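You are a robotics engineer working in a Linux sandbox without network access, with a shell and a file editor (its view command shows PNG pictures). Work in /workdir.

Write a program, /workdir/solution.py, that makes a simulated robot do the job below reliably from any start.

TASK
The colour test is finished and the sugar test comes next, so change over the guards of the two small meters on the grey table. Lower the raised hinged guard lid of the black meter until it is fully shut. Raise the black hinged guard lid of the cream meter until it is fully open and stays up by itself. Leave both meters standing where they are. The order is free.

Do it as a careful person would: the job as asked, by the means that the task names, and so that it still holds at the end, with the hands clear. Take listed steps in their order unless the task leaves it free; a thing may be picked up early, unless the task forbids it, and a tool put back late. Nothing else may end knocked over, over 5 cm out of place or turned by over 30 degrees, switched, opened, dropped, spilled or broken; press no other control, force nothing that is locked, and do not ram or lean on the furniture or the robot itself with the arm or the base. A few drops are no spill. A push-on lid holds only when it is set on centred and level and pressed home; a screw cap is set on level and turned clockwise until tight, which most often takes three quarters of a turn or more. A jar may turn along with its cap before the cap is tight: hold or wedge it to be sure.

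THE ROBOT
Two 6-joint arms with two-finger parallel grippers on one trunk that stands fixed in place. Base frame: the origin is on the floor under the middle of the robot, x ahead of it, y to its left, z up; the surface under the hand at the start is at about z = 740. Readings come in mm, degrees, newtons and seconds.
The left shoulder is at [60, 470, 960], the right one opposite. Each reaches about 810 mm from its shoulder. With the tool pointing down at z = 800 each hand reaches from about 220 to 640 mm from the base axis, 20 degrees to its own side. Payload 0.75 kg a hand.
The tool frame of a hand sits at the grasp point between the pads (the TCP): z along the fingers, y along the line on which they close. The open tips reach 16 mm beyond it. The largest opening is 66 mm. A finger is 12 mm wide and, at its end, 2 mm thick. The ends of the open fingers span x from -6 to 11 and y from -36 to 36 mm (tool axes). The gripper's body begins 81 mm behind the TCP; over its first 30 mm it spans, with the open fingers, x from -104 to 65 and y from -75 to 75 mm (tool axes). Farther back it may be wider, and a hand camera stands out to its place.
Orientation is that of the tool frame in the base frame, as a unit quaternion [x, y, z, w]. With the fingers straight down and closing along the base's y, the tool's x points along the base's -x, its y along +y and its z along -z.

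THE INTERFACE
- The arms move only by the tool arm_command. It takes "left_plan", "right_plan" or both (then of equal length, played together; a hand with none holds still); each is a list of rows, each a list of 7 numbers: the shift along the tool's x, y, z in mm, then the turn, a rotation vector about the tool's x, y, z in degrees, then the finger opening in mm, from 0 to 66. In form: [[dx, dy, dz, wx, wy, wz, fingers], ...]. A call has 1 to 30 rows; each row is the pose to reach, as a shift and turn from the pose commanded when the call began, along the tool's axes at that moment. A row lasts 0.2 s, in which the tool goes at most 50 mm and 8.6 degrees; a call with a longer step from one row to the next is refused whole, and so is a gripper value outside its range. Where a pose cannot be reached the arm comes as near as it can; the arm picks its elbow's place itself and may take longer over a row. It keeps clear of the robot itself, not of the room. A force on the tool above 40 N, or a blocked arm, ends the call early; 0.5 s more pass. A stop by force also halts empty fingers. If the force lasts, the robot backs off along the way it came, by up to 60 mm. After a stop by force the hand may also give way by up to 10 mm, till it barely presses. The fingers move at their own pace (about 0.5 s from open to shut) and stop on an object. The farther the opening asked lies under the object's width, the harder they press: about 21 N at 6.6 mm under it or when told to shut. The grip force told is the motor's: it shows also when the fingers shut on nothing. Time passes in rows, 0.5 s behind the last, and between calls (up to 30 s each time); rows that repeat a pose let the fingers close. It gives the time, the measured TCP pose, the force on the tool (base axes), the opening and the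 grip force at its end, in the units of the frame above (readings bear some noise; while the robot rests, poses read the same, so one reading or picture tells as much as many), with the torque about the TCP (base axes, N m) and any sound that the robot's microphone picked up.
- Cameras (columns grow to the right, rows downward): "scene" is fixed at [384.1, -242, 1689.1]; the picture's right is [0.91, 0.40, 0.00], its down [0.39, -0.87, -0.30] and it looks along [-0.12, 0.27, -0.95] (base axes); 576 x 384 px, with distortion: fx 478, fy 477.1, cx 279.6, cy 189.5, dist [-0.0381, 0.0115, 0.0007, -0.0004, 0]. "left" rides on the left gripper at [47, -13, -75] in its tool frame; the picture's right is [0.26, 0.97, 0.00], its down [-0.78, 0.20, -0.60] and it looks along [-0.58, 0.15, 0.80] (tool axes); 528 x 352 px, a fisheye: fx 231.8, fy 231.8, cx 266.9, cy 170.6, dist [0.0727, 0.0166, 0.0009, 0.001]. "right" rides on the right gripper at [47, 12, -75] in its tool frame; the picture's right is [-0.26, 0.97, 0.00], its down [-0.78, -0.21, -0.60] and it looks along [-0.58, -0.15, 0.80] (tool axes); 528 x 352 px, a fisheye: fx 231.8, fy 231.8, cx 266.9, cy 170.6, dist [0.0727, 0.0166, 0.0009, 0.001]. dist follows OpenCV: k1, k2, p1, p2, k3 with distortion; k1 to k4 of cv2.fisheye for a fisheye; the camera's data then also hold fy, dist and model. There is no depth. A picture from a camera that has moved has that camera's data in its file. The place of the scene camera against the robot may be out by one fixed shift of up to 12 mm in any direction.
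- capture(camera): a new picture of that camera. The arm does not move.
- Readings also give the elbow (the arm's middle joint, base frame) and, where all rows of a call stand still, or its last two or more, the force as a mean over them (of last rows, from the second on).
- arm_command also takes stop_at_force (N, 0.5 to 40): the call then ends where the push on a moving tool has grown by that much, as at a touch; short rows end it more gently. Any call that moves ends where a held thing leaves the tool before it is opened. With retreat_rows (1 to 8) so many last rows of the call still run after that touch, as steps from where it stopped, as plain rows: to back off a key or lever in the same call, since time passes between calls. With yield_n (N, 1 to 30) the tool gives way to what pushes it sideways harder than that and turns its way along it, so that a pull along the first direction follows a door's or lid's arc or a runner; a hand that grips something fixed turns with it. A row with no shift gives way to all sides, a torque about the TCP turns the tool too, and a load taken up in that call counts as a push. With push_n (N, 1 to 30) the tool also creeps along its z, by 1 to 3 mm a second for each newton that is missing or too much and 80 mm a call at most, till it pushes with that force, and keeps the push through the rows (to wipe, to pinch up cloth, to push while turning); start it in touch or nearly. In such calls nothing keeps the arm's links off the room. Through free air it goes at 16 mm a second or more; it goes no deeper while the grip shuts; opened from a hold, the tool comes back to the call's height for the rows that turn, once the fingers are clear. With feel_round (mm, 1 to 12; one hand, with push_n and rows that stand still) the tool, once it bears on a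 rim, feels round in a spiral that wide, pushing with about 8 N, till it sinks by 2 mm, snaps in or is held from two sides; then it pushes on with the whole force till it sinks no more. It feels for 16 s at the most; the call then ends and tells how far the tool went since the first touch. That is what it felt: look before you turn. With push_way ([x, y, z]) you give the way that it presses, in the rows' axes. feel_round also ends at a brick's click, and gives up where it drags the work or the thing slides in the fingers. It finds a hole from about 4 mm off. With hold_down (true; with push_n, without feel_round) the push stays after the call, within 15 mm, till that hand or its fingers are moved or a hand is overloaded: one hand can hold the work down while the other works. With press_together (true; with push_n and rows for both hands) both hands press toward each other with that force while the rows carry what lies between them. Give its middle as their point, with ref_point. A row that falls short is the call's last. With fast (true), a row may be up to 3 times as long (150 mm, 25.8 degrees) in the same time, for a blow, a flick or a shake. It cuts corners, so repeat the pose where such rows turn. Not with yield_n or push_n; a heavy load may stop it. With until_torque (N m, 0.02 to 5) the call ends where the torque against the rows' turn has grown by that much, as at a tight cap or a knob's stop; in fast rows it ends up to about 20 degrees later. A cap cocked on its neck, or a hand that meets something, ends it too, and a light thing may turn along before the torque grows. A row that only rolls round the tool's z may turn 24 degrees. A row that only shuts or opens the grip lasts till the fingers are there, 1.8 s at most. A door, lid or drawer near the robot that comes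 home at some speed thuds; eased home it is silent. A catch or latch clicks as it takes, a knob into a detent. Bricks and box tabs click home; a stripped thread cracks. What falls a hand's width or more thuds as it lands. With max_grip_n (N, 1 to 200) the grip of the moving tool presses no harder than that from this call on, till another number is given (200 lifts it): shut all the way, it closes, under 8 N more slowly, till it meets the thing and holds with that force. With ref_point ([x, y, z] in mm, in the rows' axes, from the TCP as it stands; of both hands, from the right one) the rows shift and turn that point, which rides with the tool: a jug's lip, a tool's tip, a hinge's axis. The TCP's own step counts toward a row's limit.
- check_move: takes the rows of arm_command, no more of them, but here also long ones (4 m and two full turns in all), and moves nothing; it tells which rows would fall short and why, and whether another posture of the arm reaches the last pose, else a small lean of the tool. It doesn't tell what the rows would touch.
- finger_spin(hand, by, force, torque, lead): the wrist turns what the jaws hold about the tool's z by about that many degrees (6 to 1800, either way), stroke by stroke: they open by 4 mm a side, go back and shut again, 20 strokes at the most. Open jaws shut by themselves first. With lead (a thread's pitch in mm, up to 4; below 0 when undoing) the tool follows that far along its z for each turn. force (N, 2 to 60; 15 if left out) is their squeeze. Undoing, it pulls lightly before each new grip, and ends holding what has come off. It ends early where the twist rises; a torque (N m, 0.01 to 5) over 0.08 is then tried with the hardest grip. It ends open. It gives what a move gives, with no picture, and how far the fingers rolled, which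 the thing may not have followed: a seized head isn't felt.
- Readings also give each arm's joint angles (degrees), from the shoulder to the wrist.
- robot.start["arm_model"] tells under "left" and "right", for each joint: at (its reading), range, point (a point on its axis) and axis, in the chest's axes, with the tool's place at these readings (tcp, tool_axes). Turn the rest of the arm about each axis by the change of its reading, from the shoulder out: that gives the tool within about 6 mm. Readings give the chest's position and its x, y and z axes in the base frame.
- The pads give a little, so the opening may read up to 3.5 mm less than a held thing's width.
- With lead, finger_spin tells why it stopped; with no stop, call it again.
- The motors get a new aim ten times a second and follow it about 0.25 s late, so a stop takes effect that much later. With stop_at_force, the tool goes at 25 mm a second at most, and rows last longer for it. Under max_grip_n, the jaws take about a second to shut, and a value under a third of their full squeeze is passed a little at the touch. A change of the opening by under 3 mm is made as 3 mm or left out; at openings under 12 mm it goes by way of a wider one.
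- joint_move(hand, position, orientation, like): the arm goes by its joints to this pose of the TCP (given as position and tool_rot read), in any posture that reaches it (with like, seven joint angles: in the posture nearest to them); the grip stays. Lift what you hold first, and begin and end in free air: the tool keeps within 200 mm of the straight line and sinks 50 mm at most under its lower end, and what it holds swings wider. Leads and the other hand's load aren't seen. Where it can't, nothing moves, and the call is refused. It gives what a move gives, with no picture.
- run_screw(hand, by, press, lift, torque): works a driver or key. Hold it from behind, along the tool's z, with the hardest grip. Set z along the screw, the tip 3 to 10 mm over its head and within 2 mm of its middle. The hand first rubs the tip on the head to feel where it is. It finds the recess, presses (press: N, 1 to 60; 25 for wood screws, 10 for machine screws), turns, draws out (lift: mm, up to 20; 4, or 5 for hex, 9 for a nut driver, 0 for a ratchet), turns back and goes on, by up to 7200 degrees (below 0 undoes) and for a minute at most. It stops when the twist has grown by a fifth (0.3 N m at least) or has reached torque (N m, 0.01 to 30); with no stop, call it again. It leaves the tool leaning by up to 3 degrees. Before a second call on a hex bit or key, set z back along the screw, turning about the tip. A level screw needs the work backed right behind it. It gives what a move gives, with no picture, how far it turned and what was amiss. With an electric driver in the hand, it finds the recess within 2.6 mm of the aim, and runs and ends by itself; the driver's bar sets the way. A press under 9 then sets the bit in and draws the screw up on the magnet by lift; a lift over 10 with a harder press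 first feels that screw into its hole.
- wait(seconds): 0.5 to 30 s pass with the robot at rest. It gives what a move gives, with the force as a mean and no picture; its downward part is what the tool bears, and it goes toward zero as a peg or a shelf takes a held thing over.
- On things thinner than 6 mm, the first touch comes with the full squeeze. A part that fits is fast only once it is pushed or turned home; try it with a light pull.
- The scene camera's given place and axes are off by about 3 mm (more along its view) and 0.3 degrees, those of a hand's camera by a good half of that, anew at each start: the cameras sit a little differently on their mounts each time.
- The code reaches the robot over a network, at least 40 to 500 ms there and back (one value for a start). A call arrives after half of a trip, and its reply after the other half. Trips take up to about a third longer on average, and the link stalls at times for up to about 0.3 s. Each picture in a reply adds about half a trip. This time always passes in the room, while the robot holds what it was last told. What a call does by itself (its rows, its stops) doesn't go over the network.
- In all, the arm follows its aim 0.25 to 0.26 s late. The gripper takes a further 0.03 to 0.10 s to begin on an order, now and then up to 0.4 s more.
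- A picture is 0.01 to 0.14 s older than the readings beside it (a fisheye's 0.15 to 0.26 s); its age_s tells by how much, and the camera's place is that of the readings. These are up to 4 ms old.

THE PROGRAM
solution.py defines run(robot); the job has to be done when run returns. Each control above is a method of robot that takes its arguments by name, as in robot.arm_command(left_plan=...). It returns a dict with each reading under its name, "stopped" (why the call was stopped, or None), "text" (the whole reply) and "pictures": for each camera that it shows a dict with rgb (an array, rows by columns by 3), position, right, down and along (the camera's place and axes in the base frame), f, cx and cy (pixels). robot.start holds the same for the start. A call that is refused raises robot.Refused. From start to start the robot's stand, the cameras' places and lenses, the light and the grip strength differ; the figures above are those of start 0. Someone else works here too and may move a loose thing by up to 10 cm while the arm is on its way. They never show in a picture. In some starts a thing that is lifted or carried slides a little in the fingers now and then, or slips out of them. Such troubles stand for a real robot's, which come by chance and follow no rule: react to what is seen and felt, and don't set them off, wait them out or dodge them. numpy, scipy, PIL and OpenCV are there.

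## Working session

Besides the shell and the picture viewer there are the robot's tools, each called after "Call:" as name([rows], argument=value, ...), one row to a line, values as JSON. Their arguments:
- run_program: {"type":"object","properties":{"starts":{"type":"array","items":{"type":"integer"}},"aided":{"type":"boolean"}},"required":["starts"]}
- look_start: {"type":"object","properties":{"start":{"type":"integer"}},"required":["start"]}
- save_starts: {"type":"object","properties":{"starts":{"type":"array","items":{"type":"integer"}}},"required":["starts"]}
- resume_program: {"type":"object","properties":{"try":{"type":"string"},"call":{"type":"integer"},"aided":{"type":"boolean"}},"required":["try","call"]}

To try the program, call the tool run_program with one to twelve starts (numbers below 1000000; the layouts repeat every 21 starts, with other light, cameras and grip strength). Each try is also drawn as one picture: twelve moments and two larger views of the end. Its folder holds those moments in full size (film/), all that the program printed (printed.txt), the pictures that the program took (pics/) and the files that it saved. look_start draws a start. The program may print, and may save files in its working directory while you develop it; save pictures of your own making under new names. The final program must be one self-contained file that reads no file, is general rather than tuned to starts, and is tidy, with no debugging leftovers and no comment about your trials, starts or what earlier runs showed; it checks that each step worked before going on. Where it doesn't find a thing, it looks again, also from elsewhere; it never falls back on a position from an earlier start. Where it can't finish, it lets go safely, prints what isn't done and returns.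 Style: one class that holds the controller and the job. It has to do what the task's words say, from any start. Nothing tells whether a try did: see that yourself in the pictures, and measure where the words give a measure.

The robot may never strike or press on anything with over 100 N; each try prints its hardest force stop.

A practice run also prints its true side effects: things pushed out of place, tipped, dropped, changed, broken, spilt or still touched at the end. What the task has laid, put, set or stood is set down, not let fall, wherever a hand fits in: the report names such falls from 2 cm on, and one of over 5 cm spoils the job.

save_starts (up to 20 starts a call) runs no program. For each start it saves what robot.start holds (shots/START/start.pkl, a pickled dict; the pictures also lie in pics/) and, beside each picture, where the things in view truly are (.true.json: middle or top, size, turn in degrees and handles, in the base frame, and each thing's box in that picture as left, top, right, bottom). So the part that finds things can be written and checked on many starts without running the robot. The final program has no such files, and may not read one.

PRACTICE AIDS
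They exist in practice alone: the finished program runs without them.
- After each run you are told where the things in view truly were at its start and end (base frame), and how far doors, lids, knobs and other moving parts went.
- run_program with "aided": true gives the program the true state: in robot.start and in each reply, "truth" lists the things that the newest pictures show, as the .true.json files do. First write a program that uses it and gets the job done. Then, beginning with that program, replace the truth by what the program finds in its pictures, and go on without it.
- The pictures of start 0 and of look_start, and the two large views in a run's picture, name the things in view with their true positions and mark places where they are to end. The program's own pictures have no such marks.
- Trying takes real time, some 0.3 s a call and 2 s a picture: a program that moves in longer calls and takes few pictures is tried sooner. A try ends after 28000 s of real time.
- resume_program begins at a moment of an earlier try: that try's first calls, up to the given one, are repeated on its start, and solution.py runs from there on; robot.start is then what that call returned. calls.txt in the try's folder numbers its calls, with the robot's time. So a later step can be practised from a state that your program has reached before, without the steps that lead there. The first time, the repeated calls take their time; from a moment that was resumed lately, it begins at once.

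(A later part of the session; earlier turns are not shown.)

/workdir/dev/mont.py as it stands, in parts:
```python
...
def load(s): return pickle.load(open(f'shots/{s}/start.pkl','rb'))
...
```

View /workdir/dev/m1.png

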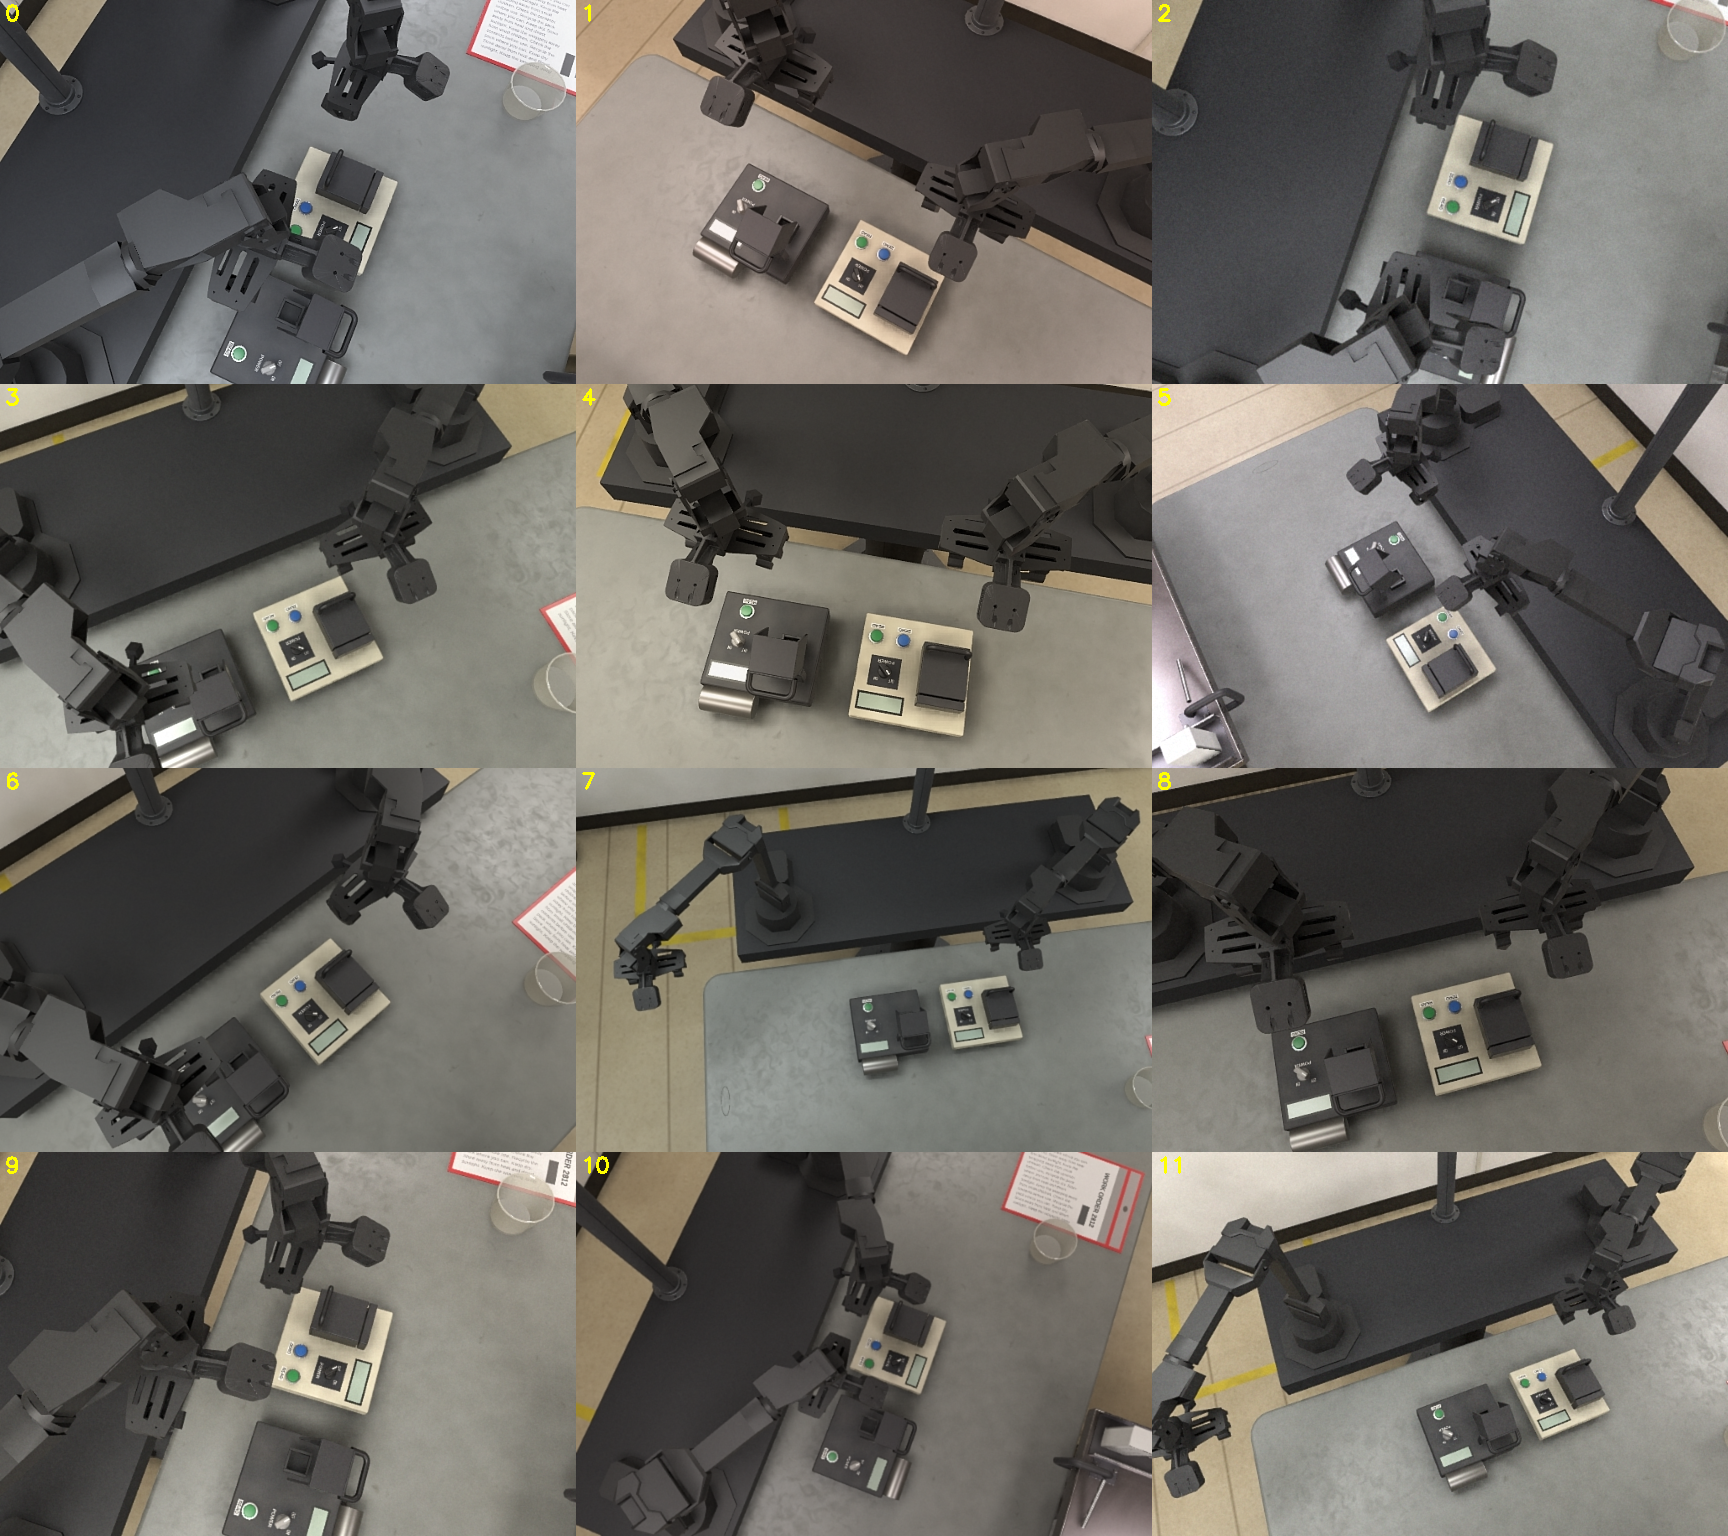

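View /workdir/dev/m2.png

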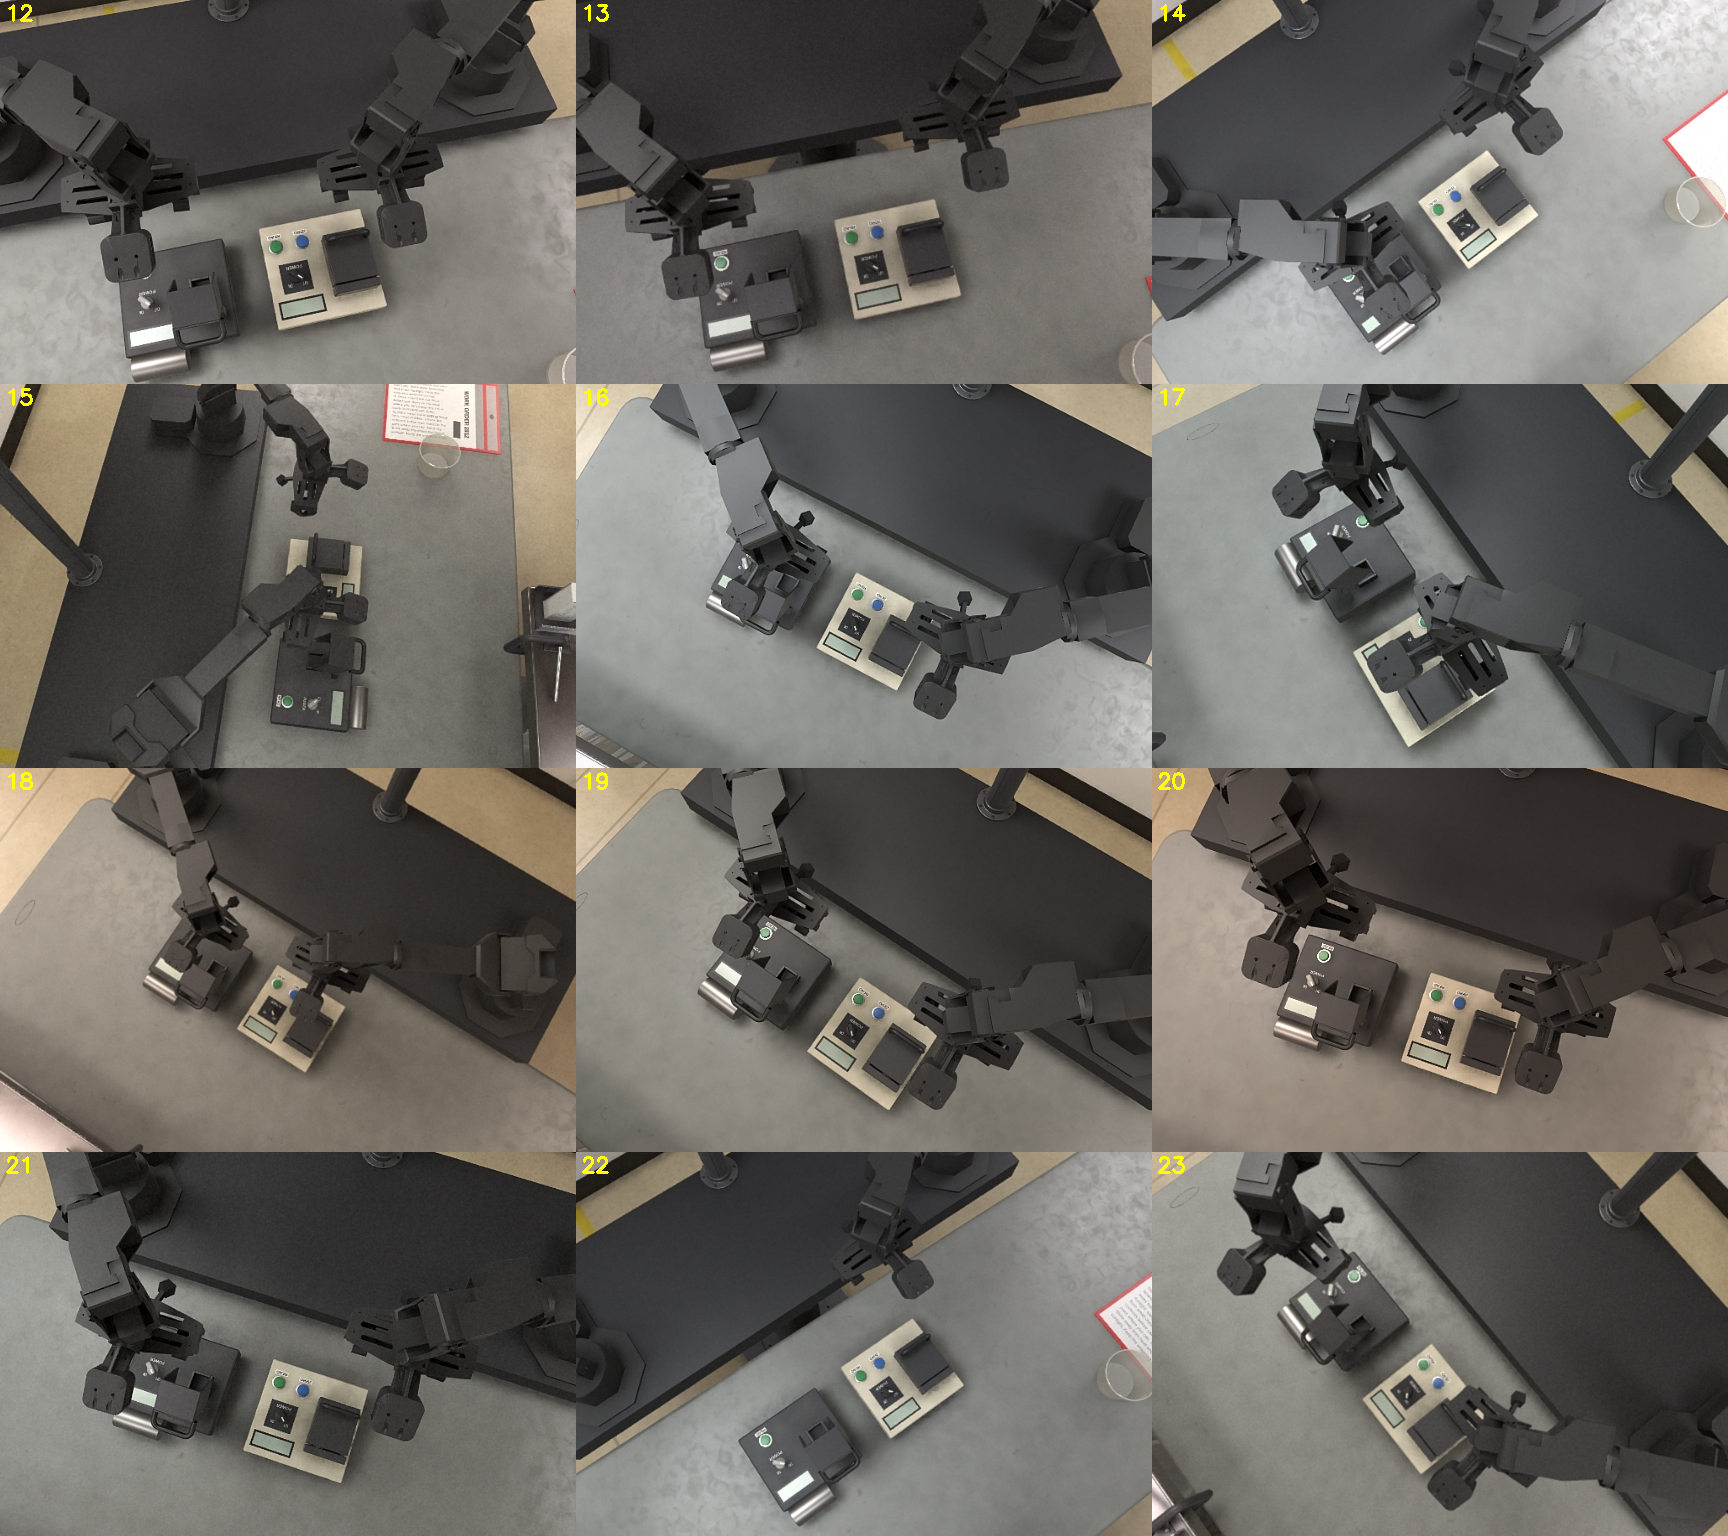

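```bash
cd /workdir && python3 - <<'E'
import json,pickle
import numpy as np
seen={}
names=set()
for s in range(40):
    T={}
    for c in ['scene','left','right']:
        for t in json.load(open(f'shots/{s}/pics/000_{c}.true.json'))['things']:
            T[t['name']]=t; names.add(t['name'])
    st=pickle.load(open(f'shots/{s}/start.pkl','rb'))
    k=(tuple(T['refractometer']['centre']),T['refractometer']['yaw'],tuple(T['colour meter lid']['pivot']),T['colour meter lid']['now'])
    seen.setdefault(k,[]).append(s)
    print(s,np.round(st['left_tool_rot'],2),np.round(st['right_tool_rot'],2),st['right_position'],st['left_joint angles'],st['pictures']['left']['f'],st['pictures']['right']['f'])
print(seen,names)
ims=[]
import cv2
for s,c,box in [(4,'scene',(110,190,410,370)),(1,'scene',(100,150,400,370)),(0,'right',(130,0,500,200)),(0,'left',(0,0,300,180))]:
    im=pickle.load(open(f'shots/{s}/start.pkl','rb'))['pictures'][c]['rgb'][box[1]:box[3],box[0]:box[2],::-1]
    im=(255*(im/255.)**0.6).astype(np.uint8)
    ims.append(cv2.resize(im,(900,560),interpolation=cv2.INTER_CUBIC))
cv2.imwrite('dev/z.png',np.vstack([np.hstack(ims[:2]),np.hstack(ims[2:])]))
E
```

```text
0 [ 0.  1.  0. -0.] [-0.  1. -0. -0.] [312.3, -166.4, 1093.6] [52.1, 17.6, 0.0, 72.2, 0.0, 91.0, 52.0] 231.8 231.8
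1 [ 0.  1.  0. -0.] [-0.  1. -0. -0.] [314.1, -163.5, 1108.7] [51.5, 15.0, 0.0, 76.0, 0.1, 89.7, 51.4] 231.8 231.8
2 [ 0.  1.  0. -0.] [ 0.  1. -0. -0.] [304.9, -180.8, 1073.7] [60.0, 14.3, 0.0, 63.5, 0.1, 102.8, 60.0] 231.8 231.8
3 [ 0.    1.    0.01 -0.  ] [ 0.  1. -0. -0.] [418.4, -273.9, 1029.9] [53.1, 23.2, 0.0, 63.7, 0.0, 93.9, 53.1] 231.8 231.8
4 [ 0.  1.  0. -0.] [-0.  1. -0. -0.] [363.8, -206.7, 1029.9] [51.8, 16.4, 0.0, 70.1, 0.0, 94.3, 51.7] 231.8 231.8
5 [ 0.    1.    0.01 -0.  ] [-0.  1. -0. -0.] [306.1, -179.1, 1123.2] [60.7, 19.6, 0.0, 59.1, 0.0, 102.1, 60.5] 231.8 231.8
6 [ 0.  1.  0. -0.] [ 0.  1. -0. -0.] [396.4, -293.5, 1057.2] [52.6, 20.5, 0.0, 67.8, 0.0, 92.4, 52.6] 231.8 231.8
7 [ 0.  1.  0. -0.] [ 0.    1.    0.01 -0.01] [319.1, -727.5, 1075.6] [52.6, 20.5, 0.0, 67.9, 0.0, 92.4, 52.5] 231.8 231.8
8 [ 0.  1.  0. -0.] [-0.  1. -0. -0.] [314.2, -163.5, 1110.5] [50.8, 11.0, 0.0, 81.7, 0.0, 88.0, 50.7] 231.8 231.8
9 [ 0.  1.  0. -0.] [-0.  1. -0. -0.] [265.2, -117.8, 1097.4] [53.0, 22.3, 0.0, 65.0, 0.0, 93.4, 52.9] 231.8 231.8
10 [ 0.  1.  0. -0.] [ 0.  1. -0. -0.] [269.3, -108.4, 1067.1] [60.5, 17.0, 0.0, 66.9, 0.0, 96.6, 60.4] 231.8 231.8
11 [ 0.  1.  0. -0.] [ 0.    1.    0.01 -0.01] [318.1, -725.3, 1016.1] [53.0, 22.3, 0.0, 65.1, 0.0, 93.3, 52.9] 231.8 231.8
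12 [ 0.  1.  0. -0.] [-0.  1. -0. -0.] [311.6, -168.3, 1066.2] [51.6, 15.2, 0.0, 75.7, 0.0, 89.9, 51.5] 231.8 231.8
13 [ 0.  1.  0. -0.] [-0.  1. -0. -0.] [367.9, -198.6, 1030.3] [50.8, 10.8, 0.0, 81.9, 0.0, 88.1, 50.7] 231.8 231.8
14 [ 0.  1.  0. -0.] [-0.  1. -0. -0.] [318.8, -153.7, 1053.0] [59.7, 8.9, 0.0, 72.2, 0.0, 99.5, 59.6] 231.8 231.8
15 [ 0.  1.  0. -0.] [-0.  1. -0. -0.] [331.7, -124.0, 1029.3] [50.7, 10.5, 0.0, 82.3, 0.0, 87.9, 50.6] 231.8 231.8
16 [ 0.  1.  0. -0.] [-0.  1. -0. -0.] [327.7, -133.5, 1029.2] [50.7, 10.5, 0.0, 82.3, 0.0, 87.9, 50.7] 231.8 231.8
17 [ 0.    1.    0.01 -0.  ] [ 0.  1. -0. -0.] [321.7, -149.0, 1029.9] [52.9, 21.8, 0.0, 65.9, 0.0, 93.1, 52.8] 231.8 231.8
18 [ 0.  1.  0. -0.] [-0.  1. -0. -0.] [319.5, -152.8, 1029.9] [60.8, 19.3, 0.0, 61.9, 0.0, 99.4, 60.7] 231.8 231.8
19 [ 0.  1.  0. -0.] [-0.  1. -0. -0.] [316.8, -157.9, 1029.6] [50.6, 10.1, 0.0, 82.8, 0.1, 87.7, 50.6] 231.8 231.8
20 [ 0.  1.  0. -0.] [-0.  1. -0. -0.] [312.1, -167.2, 1116.1] [50.7, 10.8, 0.0, 81.8, 0.0, 88.0, 50.7] 231.8 231.8
21 [ 0.  1.  0. -0.] [-0.  1. -0. -0.] [352.0, -226.0, 1063.7] [60.4, 17.4, 0.0, 62.0, 0.0, 101.3, 60.4] 231.8 231.8
22 [ 0.  1.  0. -0.] [ 0.    1.    0.01 -0.01] [318.1, -725.8, 1020.4] [60.4, 16.3, 0.0, 66.5, 0.0, 97.9, 60.4] 231.8 231.8
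23 [ 0.  1.  0. -0.] [ 0.  1. -0. -0.] [359.5, -214.3, 1067.1] [50.7, 10.6, 0.0, 82.1, 0.1, 87.9, 50.6] 231.8 231.8
24 [ 0.  1.  0. -0.] [-0.  1. -0. -0.] [353.5, -224.2, 1056.8] [53.0, 22.3, 0.0, 65.1, 0.0, 93.4, 52.9] 231.8 231.8
25 [ 0.  1.  0. -0.] [ 0.  1. -0. -0.] [270.1, -105.5, 1078.4] [59.7, 9.7, 0.0, 73.1, 0.0, 97.8, 59.7] 231.8 231.8
26 [ 0.  1.  0. -0.] [-0.  1. -0. -0.] [263.4, -121.7, 1085.3] [60.2, 15.2, 0.0, 62.9, 0.0, 102.5, 60.0] 231.8 231.8
27 [ 0.    1.    0.01 -0.  ] [ 0.  1. -0. -0.] [384.0, -228.5, 1051.4] [54.9, 32.1, 0.0, 49.0, -0.1, 99.6, 54.8] 231.8 231.8
28 [ 0.  1.  0. -0.] [ 0.    1.    0.01 -0.01] [318.6, -726.8, 1062.7] [59.7, 9.7, 0.0, 73.2, 0.0, 97.7, 59.6] 231.8 231.8
29 [ 0.  1.  0. -0.] [-0.  1. -0. -0.] [329.2, -130.1, 1029.2] [60.0, 12.9, 0.0, 71.0, 0.1, 96.8, 59.9] 231.8 231.8
30 [ 0.  1.  0. -0.] [-0.  1. -0. -0.] [369.6, -196.0, 1029.8] [52.2, 18.4, 0.0, 71.1, 0.0, 91.3, 52.1] 231.8 231.8
31 [ 0.  1.  0. -0.] [ 0.  1. -0. -0.] [315.2, -162.1, 1109.8] [60.6, 17.3, 0.0, 68.2, 0.0, 95.0, 60.5] 231.8 231.8
32 [ 0.  1.  0. -0.] [-0.  1. -0. -0.] [333.1, -120.7, 1029.2] [52.7, 20.7, 0.0, 67.5, 0.0, 92.4, 52.7] 231.8 231.8
33 [ 0.  1.  0. -0.] [-0.  1. -0. -0.] [269.4, -107.0, 1069.3] [50.4, 9.1, 0.0, 77.9, 0.0, 93.7, 50.3] 231.8 231.8
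34 [ 0.    1.    0.01 -0.  ] [ 0.  1. -0. -0.] [308.9, -173.2, 1074.7] [52.0, 17.3, 0.0, 72.8, 0.0, 90.8, 51.9] 231.8 231.8
35 [ 0.  1.  0. -0.] [-0.  1. -0. -0.] [311.9, -167.2, 1075.1] [52.7, 20.8, 0.0, 67.3, 0.0, 92.6, 52.6] 231.8 231.8
36 [ 0.  1.  0. -0.] [-0.  1. -0. -0.] [313.6, -164.6, 1078.4] [52.3, 18.8, 0.0, 70.5, 0.0, 91.5, 52.1] 231.8 231.8
37 [ 0.  1.  0. -0.] [-0.  1. -0. -0.] [324.5, -141.8, 1029.6] [50.9, 11.8, 0.0, 73.8, 0.0, 95.1, 50.8] 231.8 231.8
38 [ 0.  1.  0. -0.] [ 0.  1. -0. -0.] [333.1, -121.8, 1029.5] [59.9, 13.0, 0.0, 66.2, 0.0, 101.4, 59.8] 231.8 231.8
39 [ 0.  1.  0. -0.] [-0.  1. -0. -0.] [316.1, -160.4, 1055.4] [60.8, 20.6, 0.0, 55.2, -0.1, 104.9, 60.7] 231.8 231.8
{((380.0, 20.0, 783.0), -90.0, (421.0, -200.0, 850.0), 115.0): [0, 3, 6, 21, 24, 27], ((430.0, 70.0, 783.0), -90.0, (471.0, -150.0, 850.0), 115.0): [1, 4, 7, 9, 11, 13, 22, 25, 28, 30, 32, 34], ((380.0, 70.0, 783.0), -90.0, (421.0, -150.0, 850.0), 115.0): [2, 5, 8, 10, 12, 14, 15, 16, 17, 18, 19, 20, 23, 26, 29, 31, 33, 35, 36, 37, 38, 39]} {'colour meter read button', 'colour meter', 'colour meter power switch', 'refractometer zero button', 'refractometer read button', 'refractometer power switch', 'refractometer lid', 'colour meter lid', 'refractometer'}
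```

View /workdir/dev/z.png

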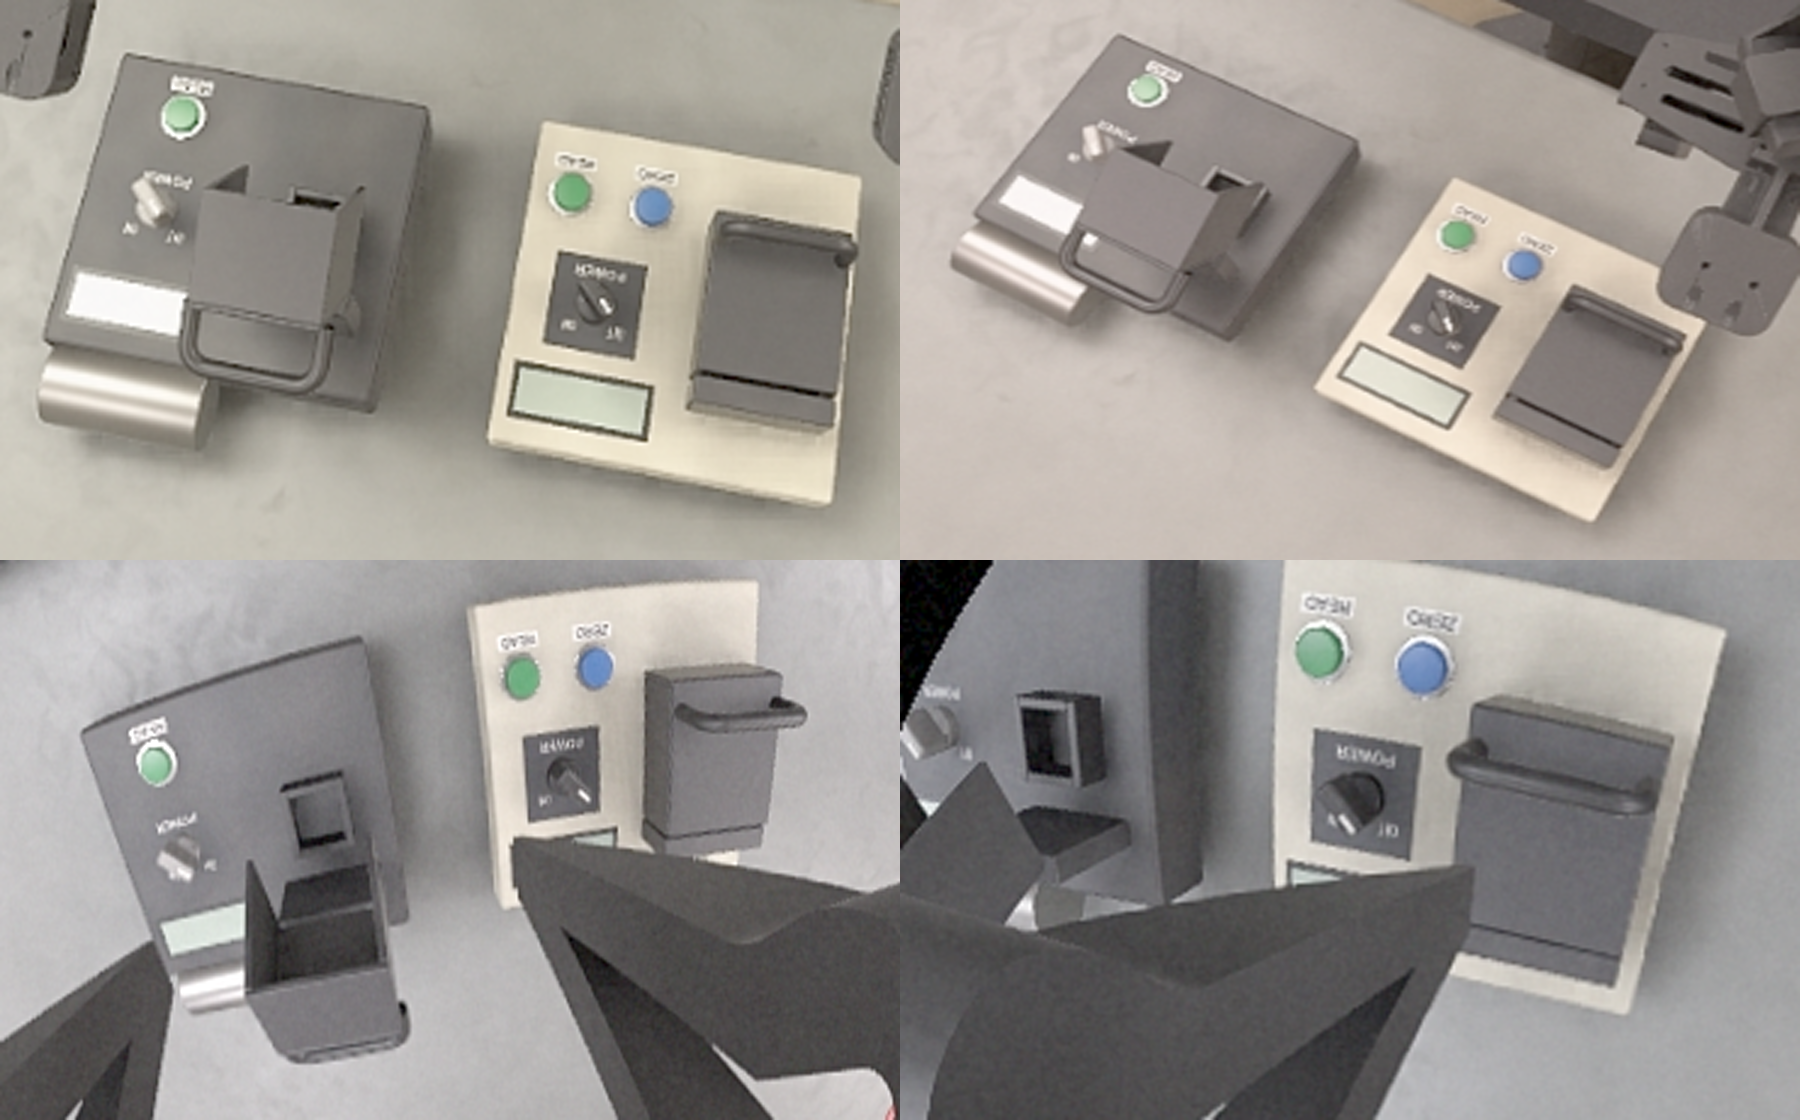

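```bash
cd /workdir && cat > dev/base.py <<'E'
import pickle
import numpy as np
from scipy.spatial.transform import Rotation as Rot

def pose(r,h):
    return np.array(r[h+'_position'],float), Rot.from_quat(r[h+'_tool_rot']).as_matrix()
def ori(pitch=0,lean=0,yaw=0):
    # tool x=+Y, y=+X, z=-Z ; pitch>0: points toward +x ; lean>0: points toward +y
    R0=np.array([[0,1,0],[1,0,0],[0,0,-1.]])
    return Rot.from_euler('z',yaw,degrees=True).as_matrix()@Rot.from_euler('y',-pitch,degrees=True).as_matrix()@Rot.from_euler('x',lean,degrees=True).as_matrix()@R0
class C:
    def __init__(s,robot):
        s.robot=robot; s.r=robot.start; s.log=[]
    def cmd(s,**k):
        s.r=s.robot.arm_command(**k); s.log.append(s.r); return s.r
    def goto(s,h,p,R,w=66,step=30,rstep=7,hold=1,**k):
        p0,R0=pose(s.r,h)
        d=R0.T@(np.array(p)-p0); rv=Rot.from_matrix(R0.T@R).as_rotvec(degrees=True)
        n=int(max(1,np.ceil(np.linalg.norm(d)/step),np.ceil(np.linalg.norm(rv)/rstep)))
        rows=[[*(d*i/n),*(rv*i/n),w] for i in range(1,n+1)]
        rows+= [rows[-1]]*hold
        r=s.cmd(**{h+'_plan':[[float(x) for x in q] for q in rows]},**k)
        p1,R1=pose(r,h)
        print(h,'goto',np.round(p,1),'err',np.round(p1-p,1),np.round(Rot.from_matrix(R1@R.T).as_rotvec(degrees=True),1),'F',r[h+'_force'],'J',r[h+'_joint angles'],r['stopped'],list(r['pictures']))
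        return r
    def cap(s,c):
        r=s.robot.capture(camera=c); s.log.append(r); return r
    def save(s,n='log.pkl'):
        pickle.dump(s.log,open(n,'wb'))
E
cat dev/base.py > solution.py; cat >> solution.py <<'E'

def run(robot):
    c=C(robot)
    T={t['name']:t for t in robot.start['truth']} if isinstance(robot.start['truth'],list) else robot.start['truth']
    print(T)
    hl=np.array([350,70,861.]); hr=np.array([479,-200,896.])
    r=c.goto('right',[300,-450,1080],ori(0,0,45))
    print(r['text'])
    c.goto('left',[300,250,1050],ori(0,0,45))
    r=c.cap('scene'); print(r['text'], r.keys())
    for p,R in [(hl+[0,60,130],ori(0,0)),(hl+[0,0,100],ori(0,0)),(hl+[0,20,60],ori(0,-20)),(hl+[0,0,35],ori(20,-20)),(hl+[30,120,30],ori(0,-30)),(hl+[30,140,-20],ori(0,-35)),(hl+[30,140,100],ori(0,-20)),(hl+[0,0,100],ori(0,0,90)),(hl+[-20,0,50],ori(0,0,90)),([300,300,1050],ori(0,0,45))]:
        c.goto('left',p,R); c.cap('left')
    for p,R in [(hr+[-80,0,160],ori(0,20)),(hr+[-50,0,100],ori(0,20)),(hr+[0,0,60],ori(0,20)),(hr+[-60,60,100],ori(0,0)),(hr+[-120,110,60],ori(0,-10)),(hr+[-100,-100,120],ori(0,0,90)),(hr+[-100,0,120],ori(0,0,90)),(hr+[-140,0,60],ori(0,0,90)),(hr+[-80,-100,120],ori(0,0,135)),(hr+[-60,-100,90],ori(0,10,180)),(hr+[-60,-140,30],ori(0,25,180))]:
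        c.goto('right',p,R); c.cap('right')
    c.save()
E
```

```text
(no output)
```

Call:
run_program(starts=[0], aided=true)

```text
start 0: the program ran to its end; ended at 60 s after 45 calls; force stops 0; side effects: none; picture: runs/003_start0/film.png
truly, at the start (base frame, mm): colour meter lid middle [430.0, -200.0, 903.0], turned to 115.0 degrees (shut 0.0, open 115.0); refractometer lid middle [368.0, 70.0, 820.0], turned to -0.0 degrees (shut 0.0, open 110.0); refractometer zero button middle [328.0, -5.0, 788.0], slid to -0.0 (shut 0.0, open 4.0); refractometer power switch middle [390.0, -30.0, 798.0], turned to 0.0 degrees (shut 0.0, open 90.0); refractometer middle [380.0, 20.0, 783.0], turned -90.0 degrees; refractometer read button middle [328.0, -55.0, 788.0], slid to -0.0 (shut 0.0, open 4.0); colour meter power switch middle [383.0, -300.0, 803.0], turned to 0.0 degrees (shut 0.0, open 90.0); colour meter read button middle [325.0, -300.0, 793.0], slid to -0.0 (shut 0.0, open 4.0); colour meter middle [401.0, -250.0, 794.0], turned -90.0 degrees
truly, at the end (base frame, mm): colour meter lid middle [430.0, -200.0, 903.0], turned to 115.0 degrees (shut 0.0, open 115.0); refractometer lid middle [368.0, 70.0, 820.0], turned to -0.0 degrees (shut 0.0, open 110.0); colour meter power switch middle [383.0, -300.0, 803.0], turned to 0.0 degrees (shut 0.0, open 90.0); colour meter read button middle [325.0, -300.0, 793.0], slid to -0.0 (shut 0.0, open 4.0); colour meter middle [401.0, -250.0, 794.0], turned -90.0 degrees; refractometer read button middle [328.0, -55.0, 788.0], slid to -0.0 (shut 0.0, open 4.0); refractometer power switch middle [390.0, -30.0, 798.0], turned to 0.0 degrees (shut 0.0, open 90.0); refractometer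 zero button middle [328.0, -5.0, 788.0], slid to -0.0 (shut 0.0, open 4.0); refractometer middle [380.0, 20.0, 783.0], turned -90.0 degrees
truly, parts that move: colour meter lid turns from 0 (shut) to 115 (open) degrees: 115 at the start, 115 to 115 on the way, 115 at the end; refractometer lid turns from 0 (shut) to 110 (open) degrees: -0 at the start, -0 to -0 on the way, -0 at the end; refractometer zero button slides from 0 (shut) to 4 (open) mm: -0 at the start, -0 to -0 on the way, -0 at the end; refractometer power switch turns from 0 (shut) to 90 (open) degrees: 0 at the start, 0 to 0 on the way, 0 at the end; refractometer read button slides from 0 (shut) to 4 (open) mm: -0 at the start, -0 to -0 on the way, -0 at the end; colour meter power switch turns from 0 (shut) to 90 (open) degrees: 0 at the start, 0 to 0 on the way, 0 at the end; colour meter read button slides from 0 (shut) to 4 (open) mm: -0 at the start, -0 to -0 on the way, -0 at the end
.  70. 896.] err [2.2 0.7 1.3] [-0.1  0.2  0.4] F [11.3, -14.5, -3.6] J [55.5, 17.1, 0.0, 104.0, -8.0, 31.5, -31.8] None []
left goto [380. 190. 891.] err [-1.4 -2.6  4.1] [-1.1 -0.7 -0.2] F [10.8, -8.1, -4.3] J [29.5, 12.0, 0.0, 113.7, 39.3, 44.5, -87.2] None []
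left goto [380. 210. 841.] err [ 1.8 -3.1 12.1] [-1.  -1.2 -0.2] F [2.6, -0.4, 6.6] J [24.5, 16.6, 0.0, 119.5, 54.5, 40.5, -107.9] None []
left goto [380. 210. 961.] err [ -1.7   4.8 -19.7] [1.2 2.1 0.5] F [0.6, 0.5, -9.9] J [30.5, 8.0, 0.0, 105.2, 19.8, 60.1, -67.6] None []
left goto [350.  70. 961.] err [ 1.6  0.2 14.4] [-0.8 -1.7 -0.2] F [-11.4, 18.4, -6.3] J [54.3, 27.2, 0.0, 67.4, -0.9, 83.8, 54.1] None []
left goto [330.  70. 911.] err [ 1.9 -1.3  6.5] [-0.2 -0.3 -0.2] F [3.3, -2.0, 6.3] J [55.9, 28.2, 0.0, 77.1, 0.0, 74.4, 55.7] None []
left goto [ 300  300 1050] err [-0.8 -4.8 -7. ] [0.4 0.8 0.6] F [11.0, -9.3, 2.2] J [36.0, -11.2, 0.0, 105.7, 0.2, 86.4, -8.6] None []
right goto [ 399. -200. 1056.] err [-2.5 -4.   2.1] [-0.7 -0.4 -0.1] F [-13.2, -9.4, -5.9] J [30.8, 5.9, 0.0, 85.1, 16.6, 78.8, 119.0] None []
right goto [ 429. -200.  996.] err [2.  6.2 5.8] [ 0.6 -0.9  0.2] F [1.7, 1.6, 7.3] J [29.2, 13.2, 0.0, 86.3, 18.7, 70.4, 114.1] None []
right goto [ 479. -200.  956.] err [-3.  -1.6 -5.7] [-0.4  0.9 -0.1] F [-18.9, -7.5, -3.6] J [25.7, 23.5, 0.0, 80.6, 19.4, 69.1, 109.9] None []
right goto [ 419. -140.  996.] err [ 3.2 -1.8 -0.3] [ 0.2 -0.1  0. ] F [-16.1, -16.2, -7.2] J [42.2, 26.7, 0.0, 64.4, 0.1, 88.7, 132.1] None []
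right goto [359. -90. 956.] err [-2.2 -1.4 -0.5] [ 0.  -0.2 -0.1] F [-13.2, -19.5, -5.1] J [54.4, 32.1, 0.0, 63.7, -6.0, 92.2, 144.6] None []
right goto [ 379. -300. 1016.] err [ 4.8  6.3 -6.8] [-0.5  0.8 -0.1] F [14.0, 9.1, 2.3] J [28.6, 3.1, 0.0, 95.9, -0.1, 81.9, 28.7] None []
right goto [ 379. -200. 1016.] err [-4.3 -3.5  7.2] [ 0.2 -0.6  0.3] F [-12.4, -11.8, -7.2] J [40.4, 10.1, 0.0, 84.2, -0.2, 85.2, 39.9] None []
right goto [ 339. -200.  956.] err [ 2.3 -0.5 -9.4] [-1.   0.7 -0.2] F [12.8, 12.4, 2.2] J [43.9, 10.0, 0.0, 99.1, -0.3, 72.1, 44.1] None []
right goto [ 399. -300. 1016.] err [-2.4  0.6 -4.8] [0.2 0.8 0. ] F [0.8, 1.2, -9.0] J [26.6, 4.5, 0.0, 93.9, 0.5, 82.3, -18.5] None []
right goto [ 419. -300.  986.] err [-2.3 -2.  14.9] [ 1.2 -1.4 -0.4] F [-14.2, -7.3, -4.8] J [29.5, 9.5, 0.0, 89.7, -8.4, 84.1, -58.9] None []
right goto [ 419. -340.  926.] err [4.4 3.1 4.9] [ 0.4 -0.7  0.3] F [2.9, 2.1, 5.6] J [30.9, 17.0, 0.0, 95.9, -21.7, 80.5, -53.1] None []
```

```bash
cd /workdir && ls runs/003_start0 runs/003_start0/pics | head -40; cut -c1-400 runs/003_start0/printed.txt | head -60; python3 - <<'E'
import pickle,cv2,numpy as np
L=pickle.load(open('runs/003_start0/log.pkl','rb'))
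for c in ['left','right']:
    ims=[]
    for i,r in enumerate(L):
        if c in r['pictures']:
            im=r['pictures'][c]['rgb'][:,:,::-1]
            im=(255*(im/255.)**0.7).astype(np.uint8).copy(); cv2.putText(im,str(i),(40,30),0,0.7,(0,255,255),2); ims.append(im)
    while len(ims)%3: ims.append(ims[0]*0)
    cv2.imwrite(f'dev/{c}.png',np.vstack([np.hstack(ims[i:i+3]) for i in range(0,len(ims),3)]))
E
```

```text
runs/003_start0:
calls.txt
film
film.png
log.pkl
pics
printed.txt
solution.py

runs/003_start0/pics:
000_left.json
000_left.png
000_right.json
000_right.png
000_scene.json
000_scene.png
004_scene.json
004_scene.png
006_left.json
006_left.png
008_left.json
008_left.png
011_left.json
011_left.png
013_left.json
013_left.png
016_left.json
016_left.png
018_left.json
018_left.png
020_left.json
020_left.png
023_left.json
023_left.png
025_left.json
025_left.png
028_left.json
028_left.png
030_right.json
030_right.png
{'colour meter lid': {'name': 'colour meter lid', 'centre': [430.0, -200.0, 903.0], 'handles': [[479.0, -200.0, 896.0]], 'moves': 'turns', 'axis': [0.0, 1.0, 0.0], 'pivot': [421.0, -200.0, 850.0], 'now': 115.0, 'shut_open': [0.0, 115.0]}, 'refractometer lid': {'name': 'refractometer lid', 'centre': [368.0, 70.0, 820.0], 'handles': [[350.0, 70.0, 861.0]], 'moves': 'turns', 'axis': [0.0, 1.0, 0.0], 
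right goto [ 300 -450 1080] err [ 2.7 -1.4 -2.7] [ 0.7  0.8 -0. ] F [13.6, 1.5, 8.9] J [3.8, -21.2, 0.0, 108.2, 0.8, 93.9, 48.8] None []
t: 2.9
left_position: [333.9, 119.2, 1030.1]
left_tool_rot: [0.0, 1.0, 0.005, -0.003]
left_force: [-2.4, 4.0, -3.4]
left_ft_torque: [-0.32, -0.16, 0.0]
left_gripper_width: 66.0
left_finger_force: 0.1
left_joint angles: [52.1, 17.6, 0.0, 72.1, -0.1, 91.0, 52.0]
left_elbow: [150.9, 354.0, 1228.0]
right_position: [302.7, -451.4, 1077.3]
right_tool_rot: [0.383, 0.924, 0.003, -0.009]
right_force: [13.6, 1.5, 8.9]
right_ft_torque: [-0.08, 0.37, -0.05]
right_gripper_width: 66.0
right_finger_force: 0.0
right_joint angles: [3.8, -21.2, 0.0, 108.2, 0.8, 93.9, 48.8]
right_elbow: [7.0, -474.0, 1260.9]
right joints allow a turn about the tool's z of: [120.0, -220.0]
chest position: [-0.1, -0.1, 960.1]
chest axes: [[1.0, 0.0, 0.0], [0.0, 1.0, 0.0], [0.0, 0.0, 1.0]]
left goto [ 300  250 1050] err [-0.2 -3.3 -3.9] [0.3 0.5 0.2] F [11.4, -11.3, 5.3] J [42.9, -5.5, 0.0, 99.0, 0.1, 87.1, -2.0] None []
taken dict_keys(['stopped', 'text', 'taken', 'truth', 'pictures'])
left goto [350. 130. 991.] err [-2.6  5.7  7.2] [-0.5 -0.3  0.2] F [-11.5, 12.5, -4.0] J [49.3, 16.1, 0.0, 80.3, 0.0, 82.9, -40.7] None []
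left goto [350.  70. 961.] err [ 2.  -0.4  0.4] [-0.2 -0.6 -0.5] F [-12.4, 19.2, -5.6] J [54.1, 28.6, 0.0, 67.9, -0.4, 83.1, -36.4] None []
left goto [350.  90. 921.] err [ -1.1  -2.4 -13.9] [ 1.7  1.4 -0.2] F [13.3, -15.2, -2.4] J [47.5, 20.5, 0.0, 93.8, 16.4, 54.1, -50.8] None []
left goto [350.  70. 896.] err [2.2 0.7 1.3] [-0.1  0.2  0.4] F [11.3, -14.5, -3.6] J [55.5, 17.1, 0.0, 104.0, -8.0, 31.5, -31.8] None []
left goto [380. 190. 891.] err [-1.4 -2.6  4.1] [-1.1 -0.7 -0.2] F [10.8, -8.1, -4.3] J [29.5, 12.0, 0.0, 113.7, 39.3, 44.5, -87.2] None []
left goto [380. 210. 841.] err [ 1.8 -3.1 12.1] [-1.  -1.2 -0.2] F [2.6, -0.4, 6.6] J [24.5, 16.6, 0.0, 119.5, 54.5, 40.5, -107.9] None []
left goto [380. 210. 961.] err [ -1.7   4.8 -19.7] [1.2 2.1 0.5] F [0.6, 0.5, -9.9] J [30.5, 8.0, 0.0, 105.2, 19.8, 60.1, -67.6] None []
left goto [350.  70. 961.] err [ 1.6  0.2 14.4] [-0.8 -1.7 -0.2] F [-11.4, 18.4, -6.3] J [54.3, 27.2, 0.0, 67.4, -0.9, 83.8, 54.1] None []
left goto [330.  70. 911.] err [ 1.9 -1.3  6.5] [-0.2 -0.3 -0.2] F [3.3, -2.0, 6.3] J [55.9, 28.2, 0.0, 77.1, 0.0, 74.4, 55.7] None []
left goto [ 300  300 1050] err [-0.8 -4.8 -7. ] [0.4 0.8 0.6] F [11.0, -9.3, 2.2] J [36.0, -11.2, 0.0, 105.7, 0.2, 86.4, -8.6] None []
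right goto [ 399. -200. 1056.] err [-2.5 -4.   2.1] [-0.7 -0.4 -0.1] F [-13.2, -9.4, -5.9] J [30.8, 5.9, 0.0, 85.1, 16.6, 78.8, 119.0] None []
right goto [ 429. -200.  996.] err [2.  6.2 5.8] [ 0.6 -0.9  0.2] F [1.7, 1.6, 7.3] J [29.2, 13.2, 0.0, 86.3, 18.7, 70.4, 114.1] None []
right goto [ 479. -200.  956.] err [-3.  -1.6 -5.7] [-0.4  0.9 -0.1] F [-18.9, -7.5, -3.6] J [25.7, 23.5, 0.0, 80.6, 19.4, 69.1, 109.9] None []
right goto [ 419. -140.  996.] err [ 3.2 -1.8 -0.3] [ 0.2 -0.1  0. ] F [-16.1, -16.2, -7.2] J [42.2, 26.7, 0.0, 64.4, 0.1, 88.7, 132.1] None []
right goto [359. -90. 956.] err [-2.2 -1.4 -0.5] [ 0.  -0.2 -0.1] F [-13.2, -19.5, -5.1] J [54.4, 32.1, 0.0, 63.7, -6.0, 92.2, 144.6] None []
right goto [ 379. -300. 1016.] err [ 4.8  6.3 -6.8] [-0.5  0.8 -0.1] F [14.0, 9.1, 2.3] J [28.6, 3.1, 0.0, 95.9, -0.1, 81.9, 28.7] None []
right goto [ 379. -200. 1016.] err [-4.3 -3.5  7.2] [ 0.2 -0.6  0.3] F [-12.4, -11.8, -7.2] J [40.4, 10.1, 0.0, 84.2, -0.2, 85.2, 39.9] None []
right goto [ 339. -200.  956.] err [ 2.3 -0.5 -9.4] [-1.   0.7 -0.2] F [12.8, 12.4, 2.2] J [43.9, 10.0, 0.0, 99.1, -0.3, 72.1, 44.1] None []
right goto [ 399. -300. 1016.] err [-2.4  0.6 -4.8] [0.2 0.8 0. ] F [0.8, 1.2, -9.0] J [26.6, 4.5, 0.0, 93.9, 0.5, 82.3, -18.5] None []
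right goto [ 419. -300.  986.] err [-2.3 -2.  14.9] [ 1.2 -1.4 -0.4] F [-14.2, -7.3, -4.8] J [29.5, 9.5, 0.0, 89.7, -8.4, 84.1, -58.9] None []
right goto [ 419. -340.  926.] err [4.4 3.1 4.9] [ 0.4 -0.7  0.3] F [2.9, 2.1, 5.6] J [30.9, 17.0, 0.0, 95.9, -21.7, 80.5, -53.1] None []
```

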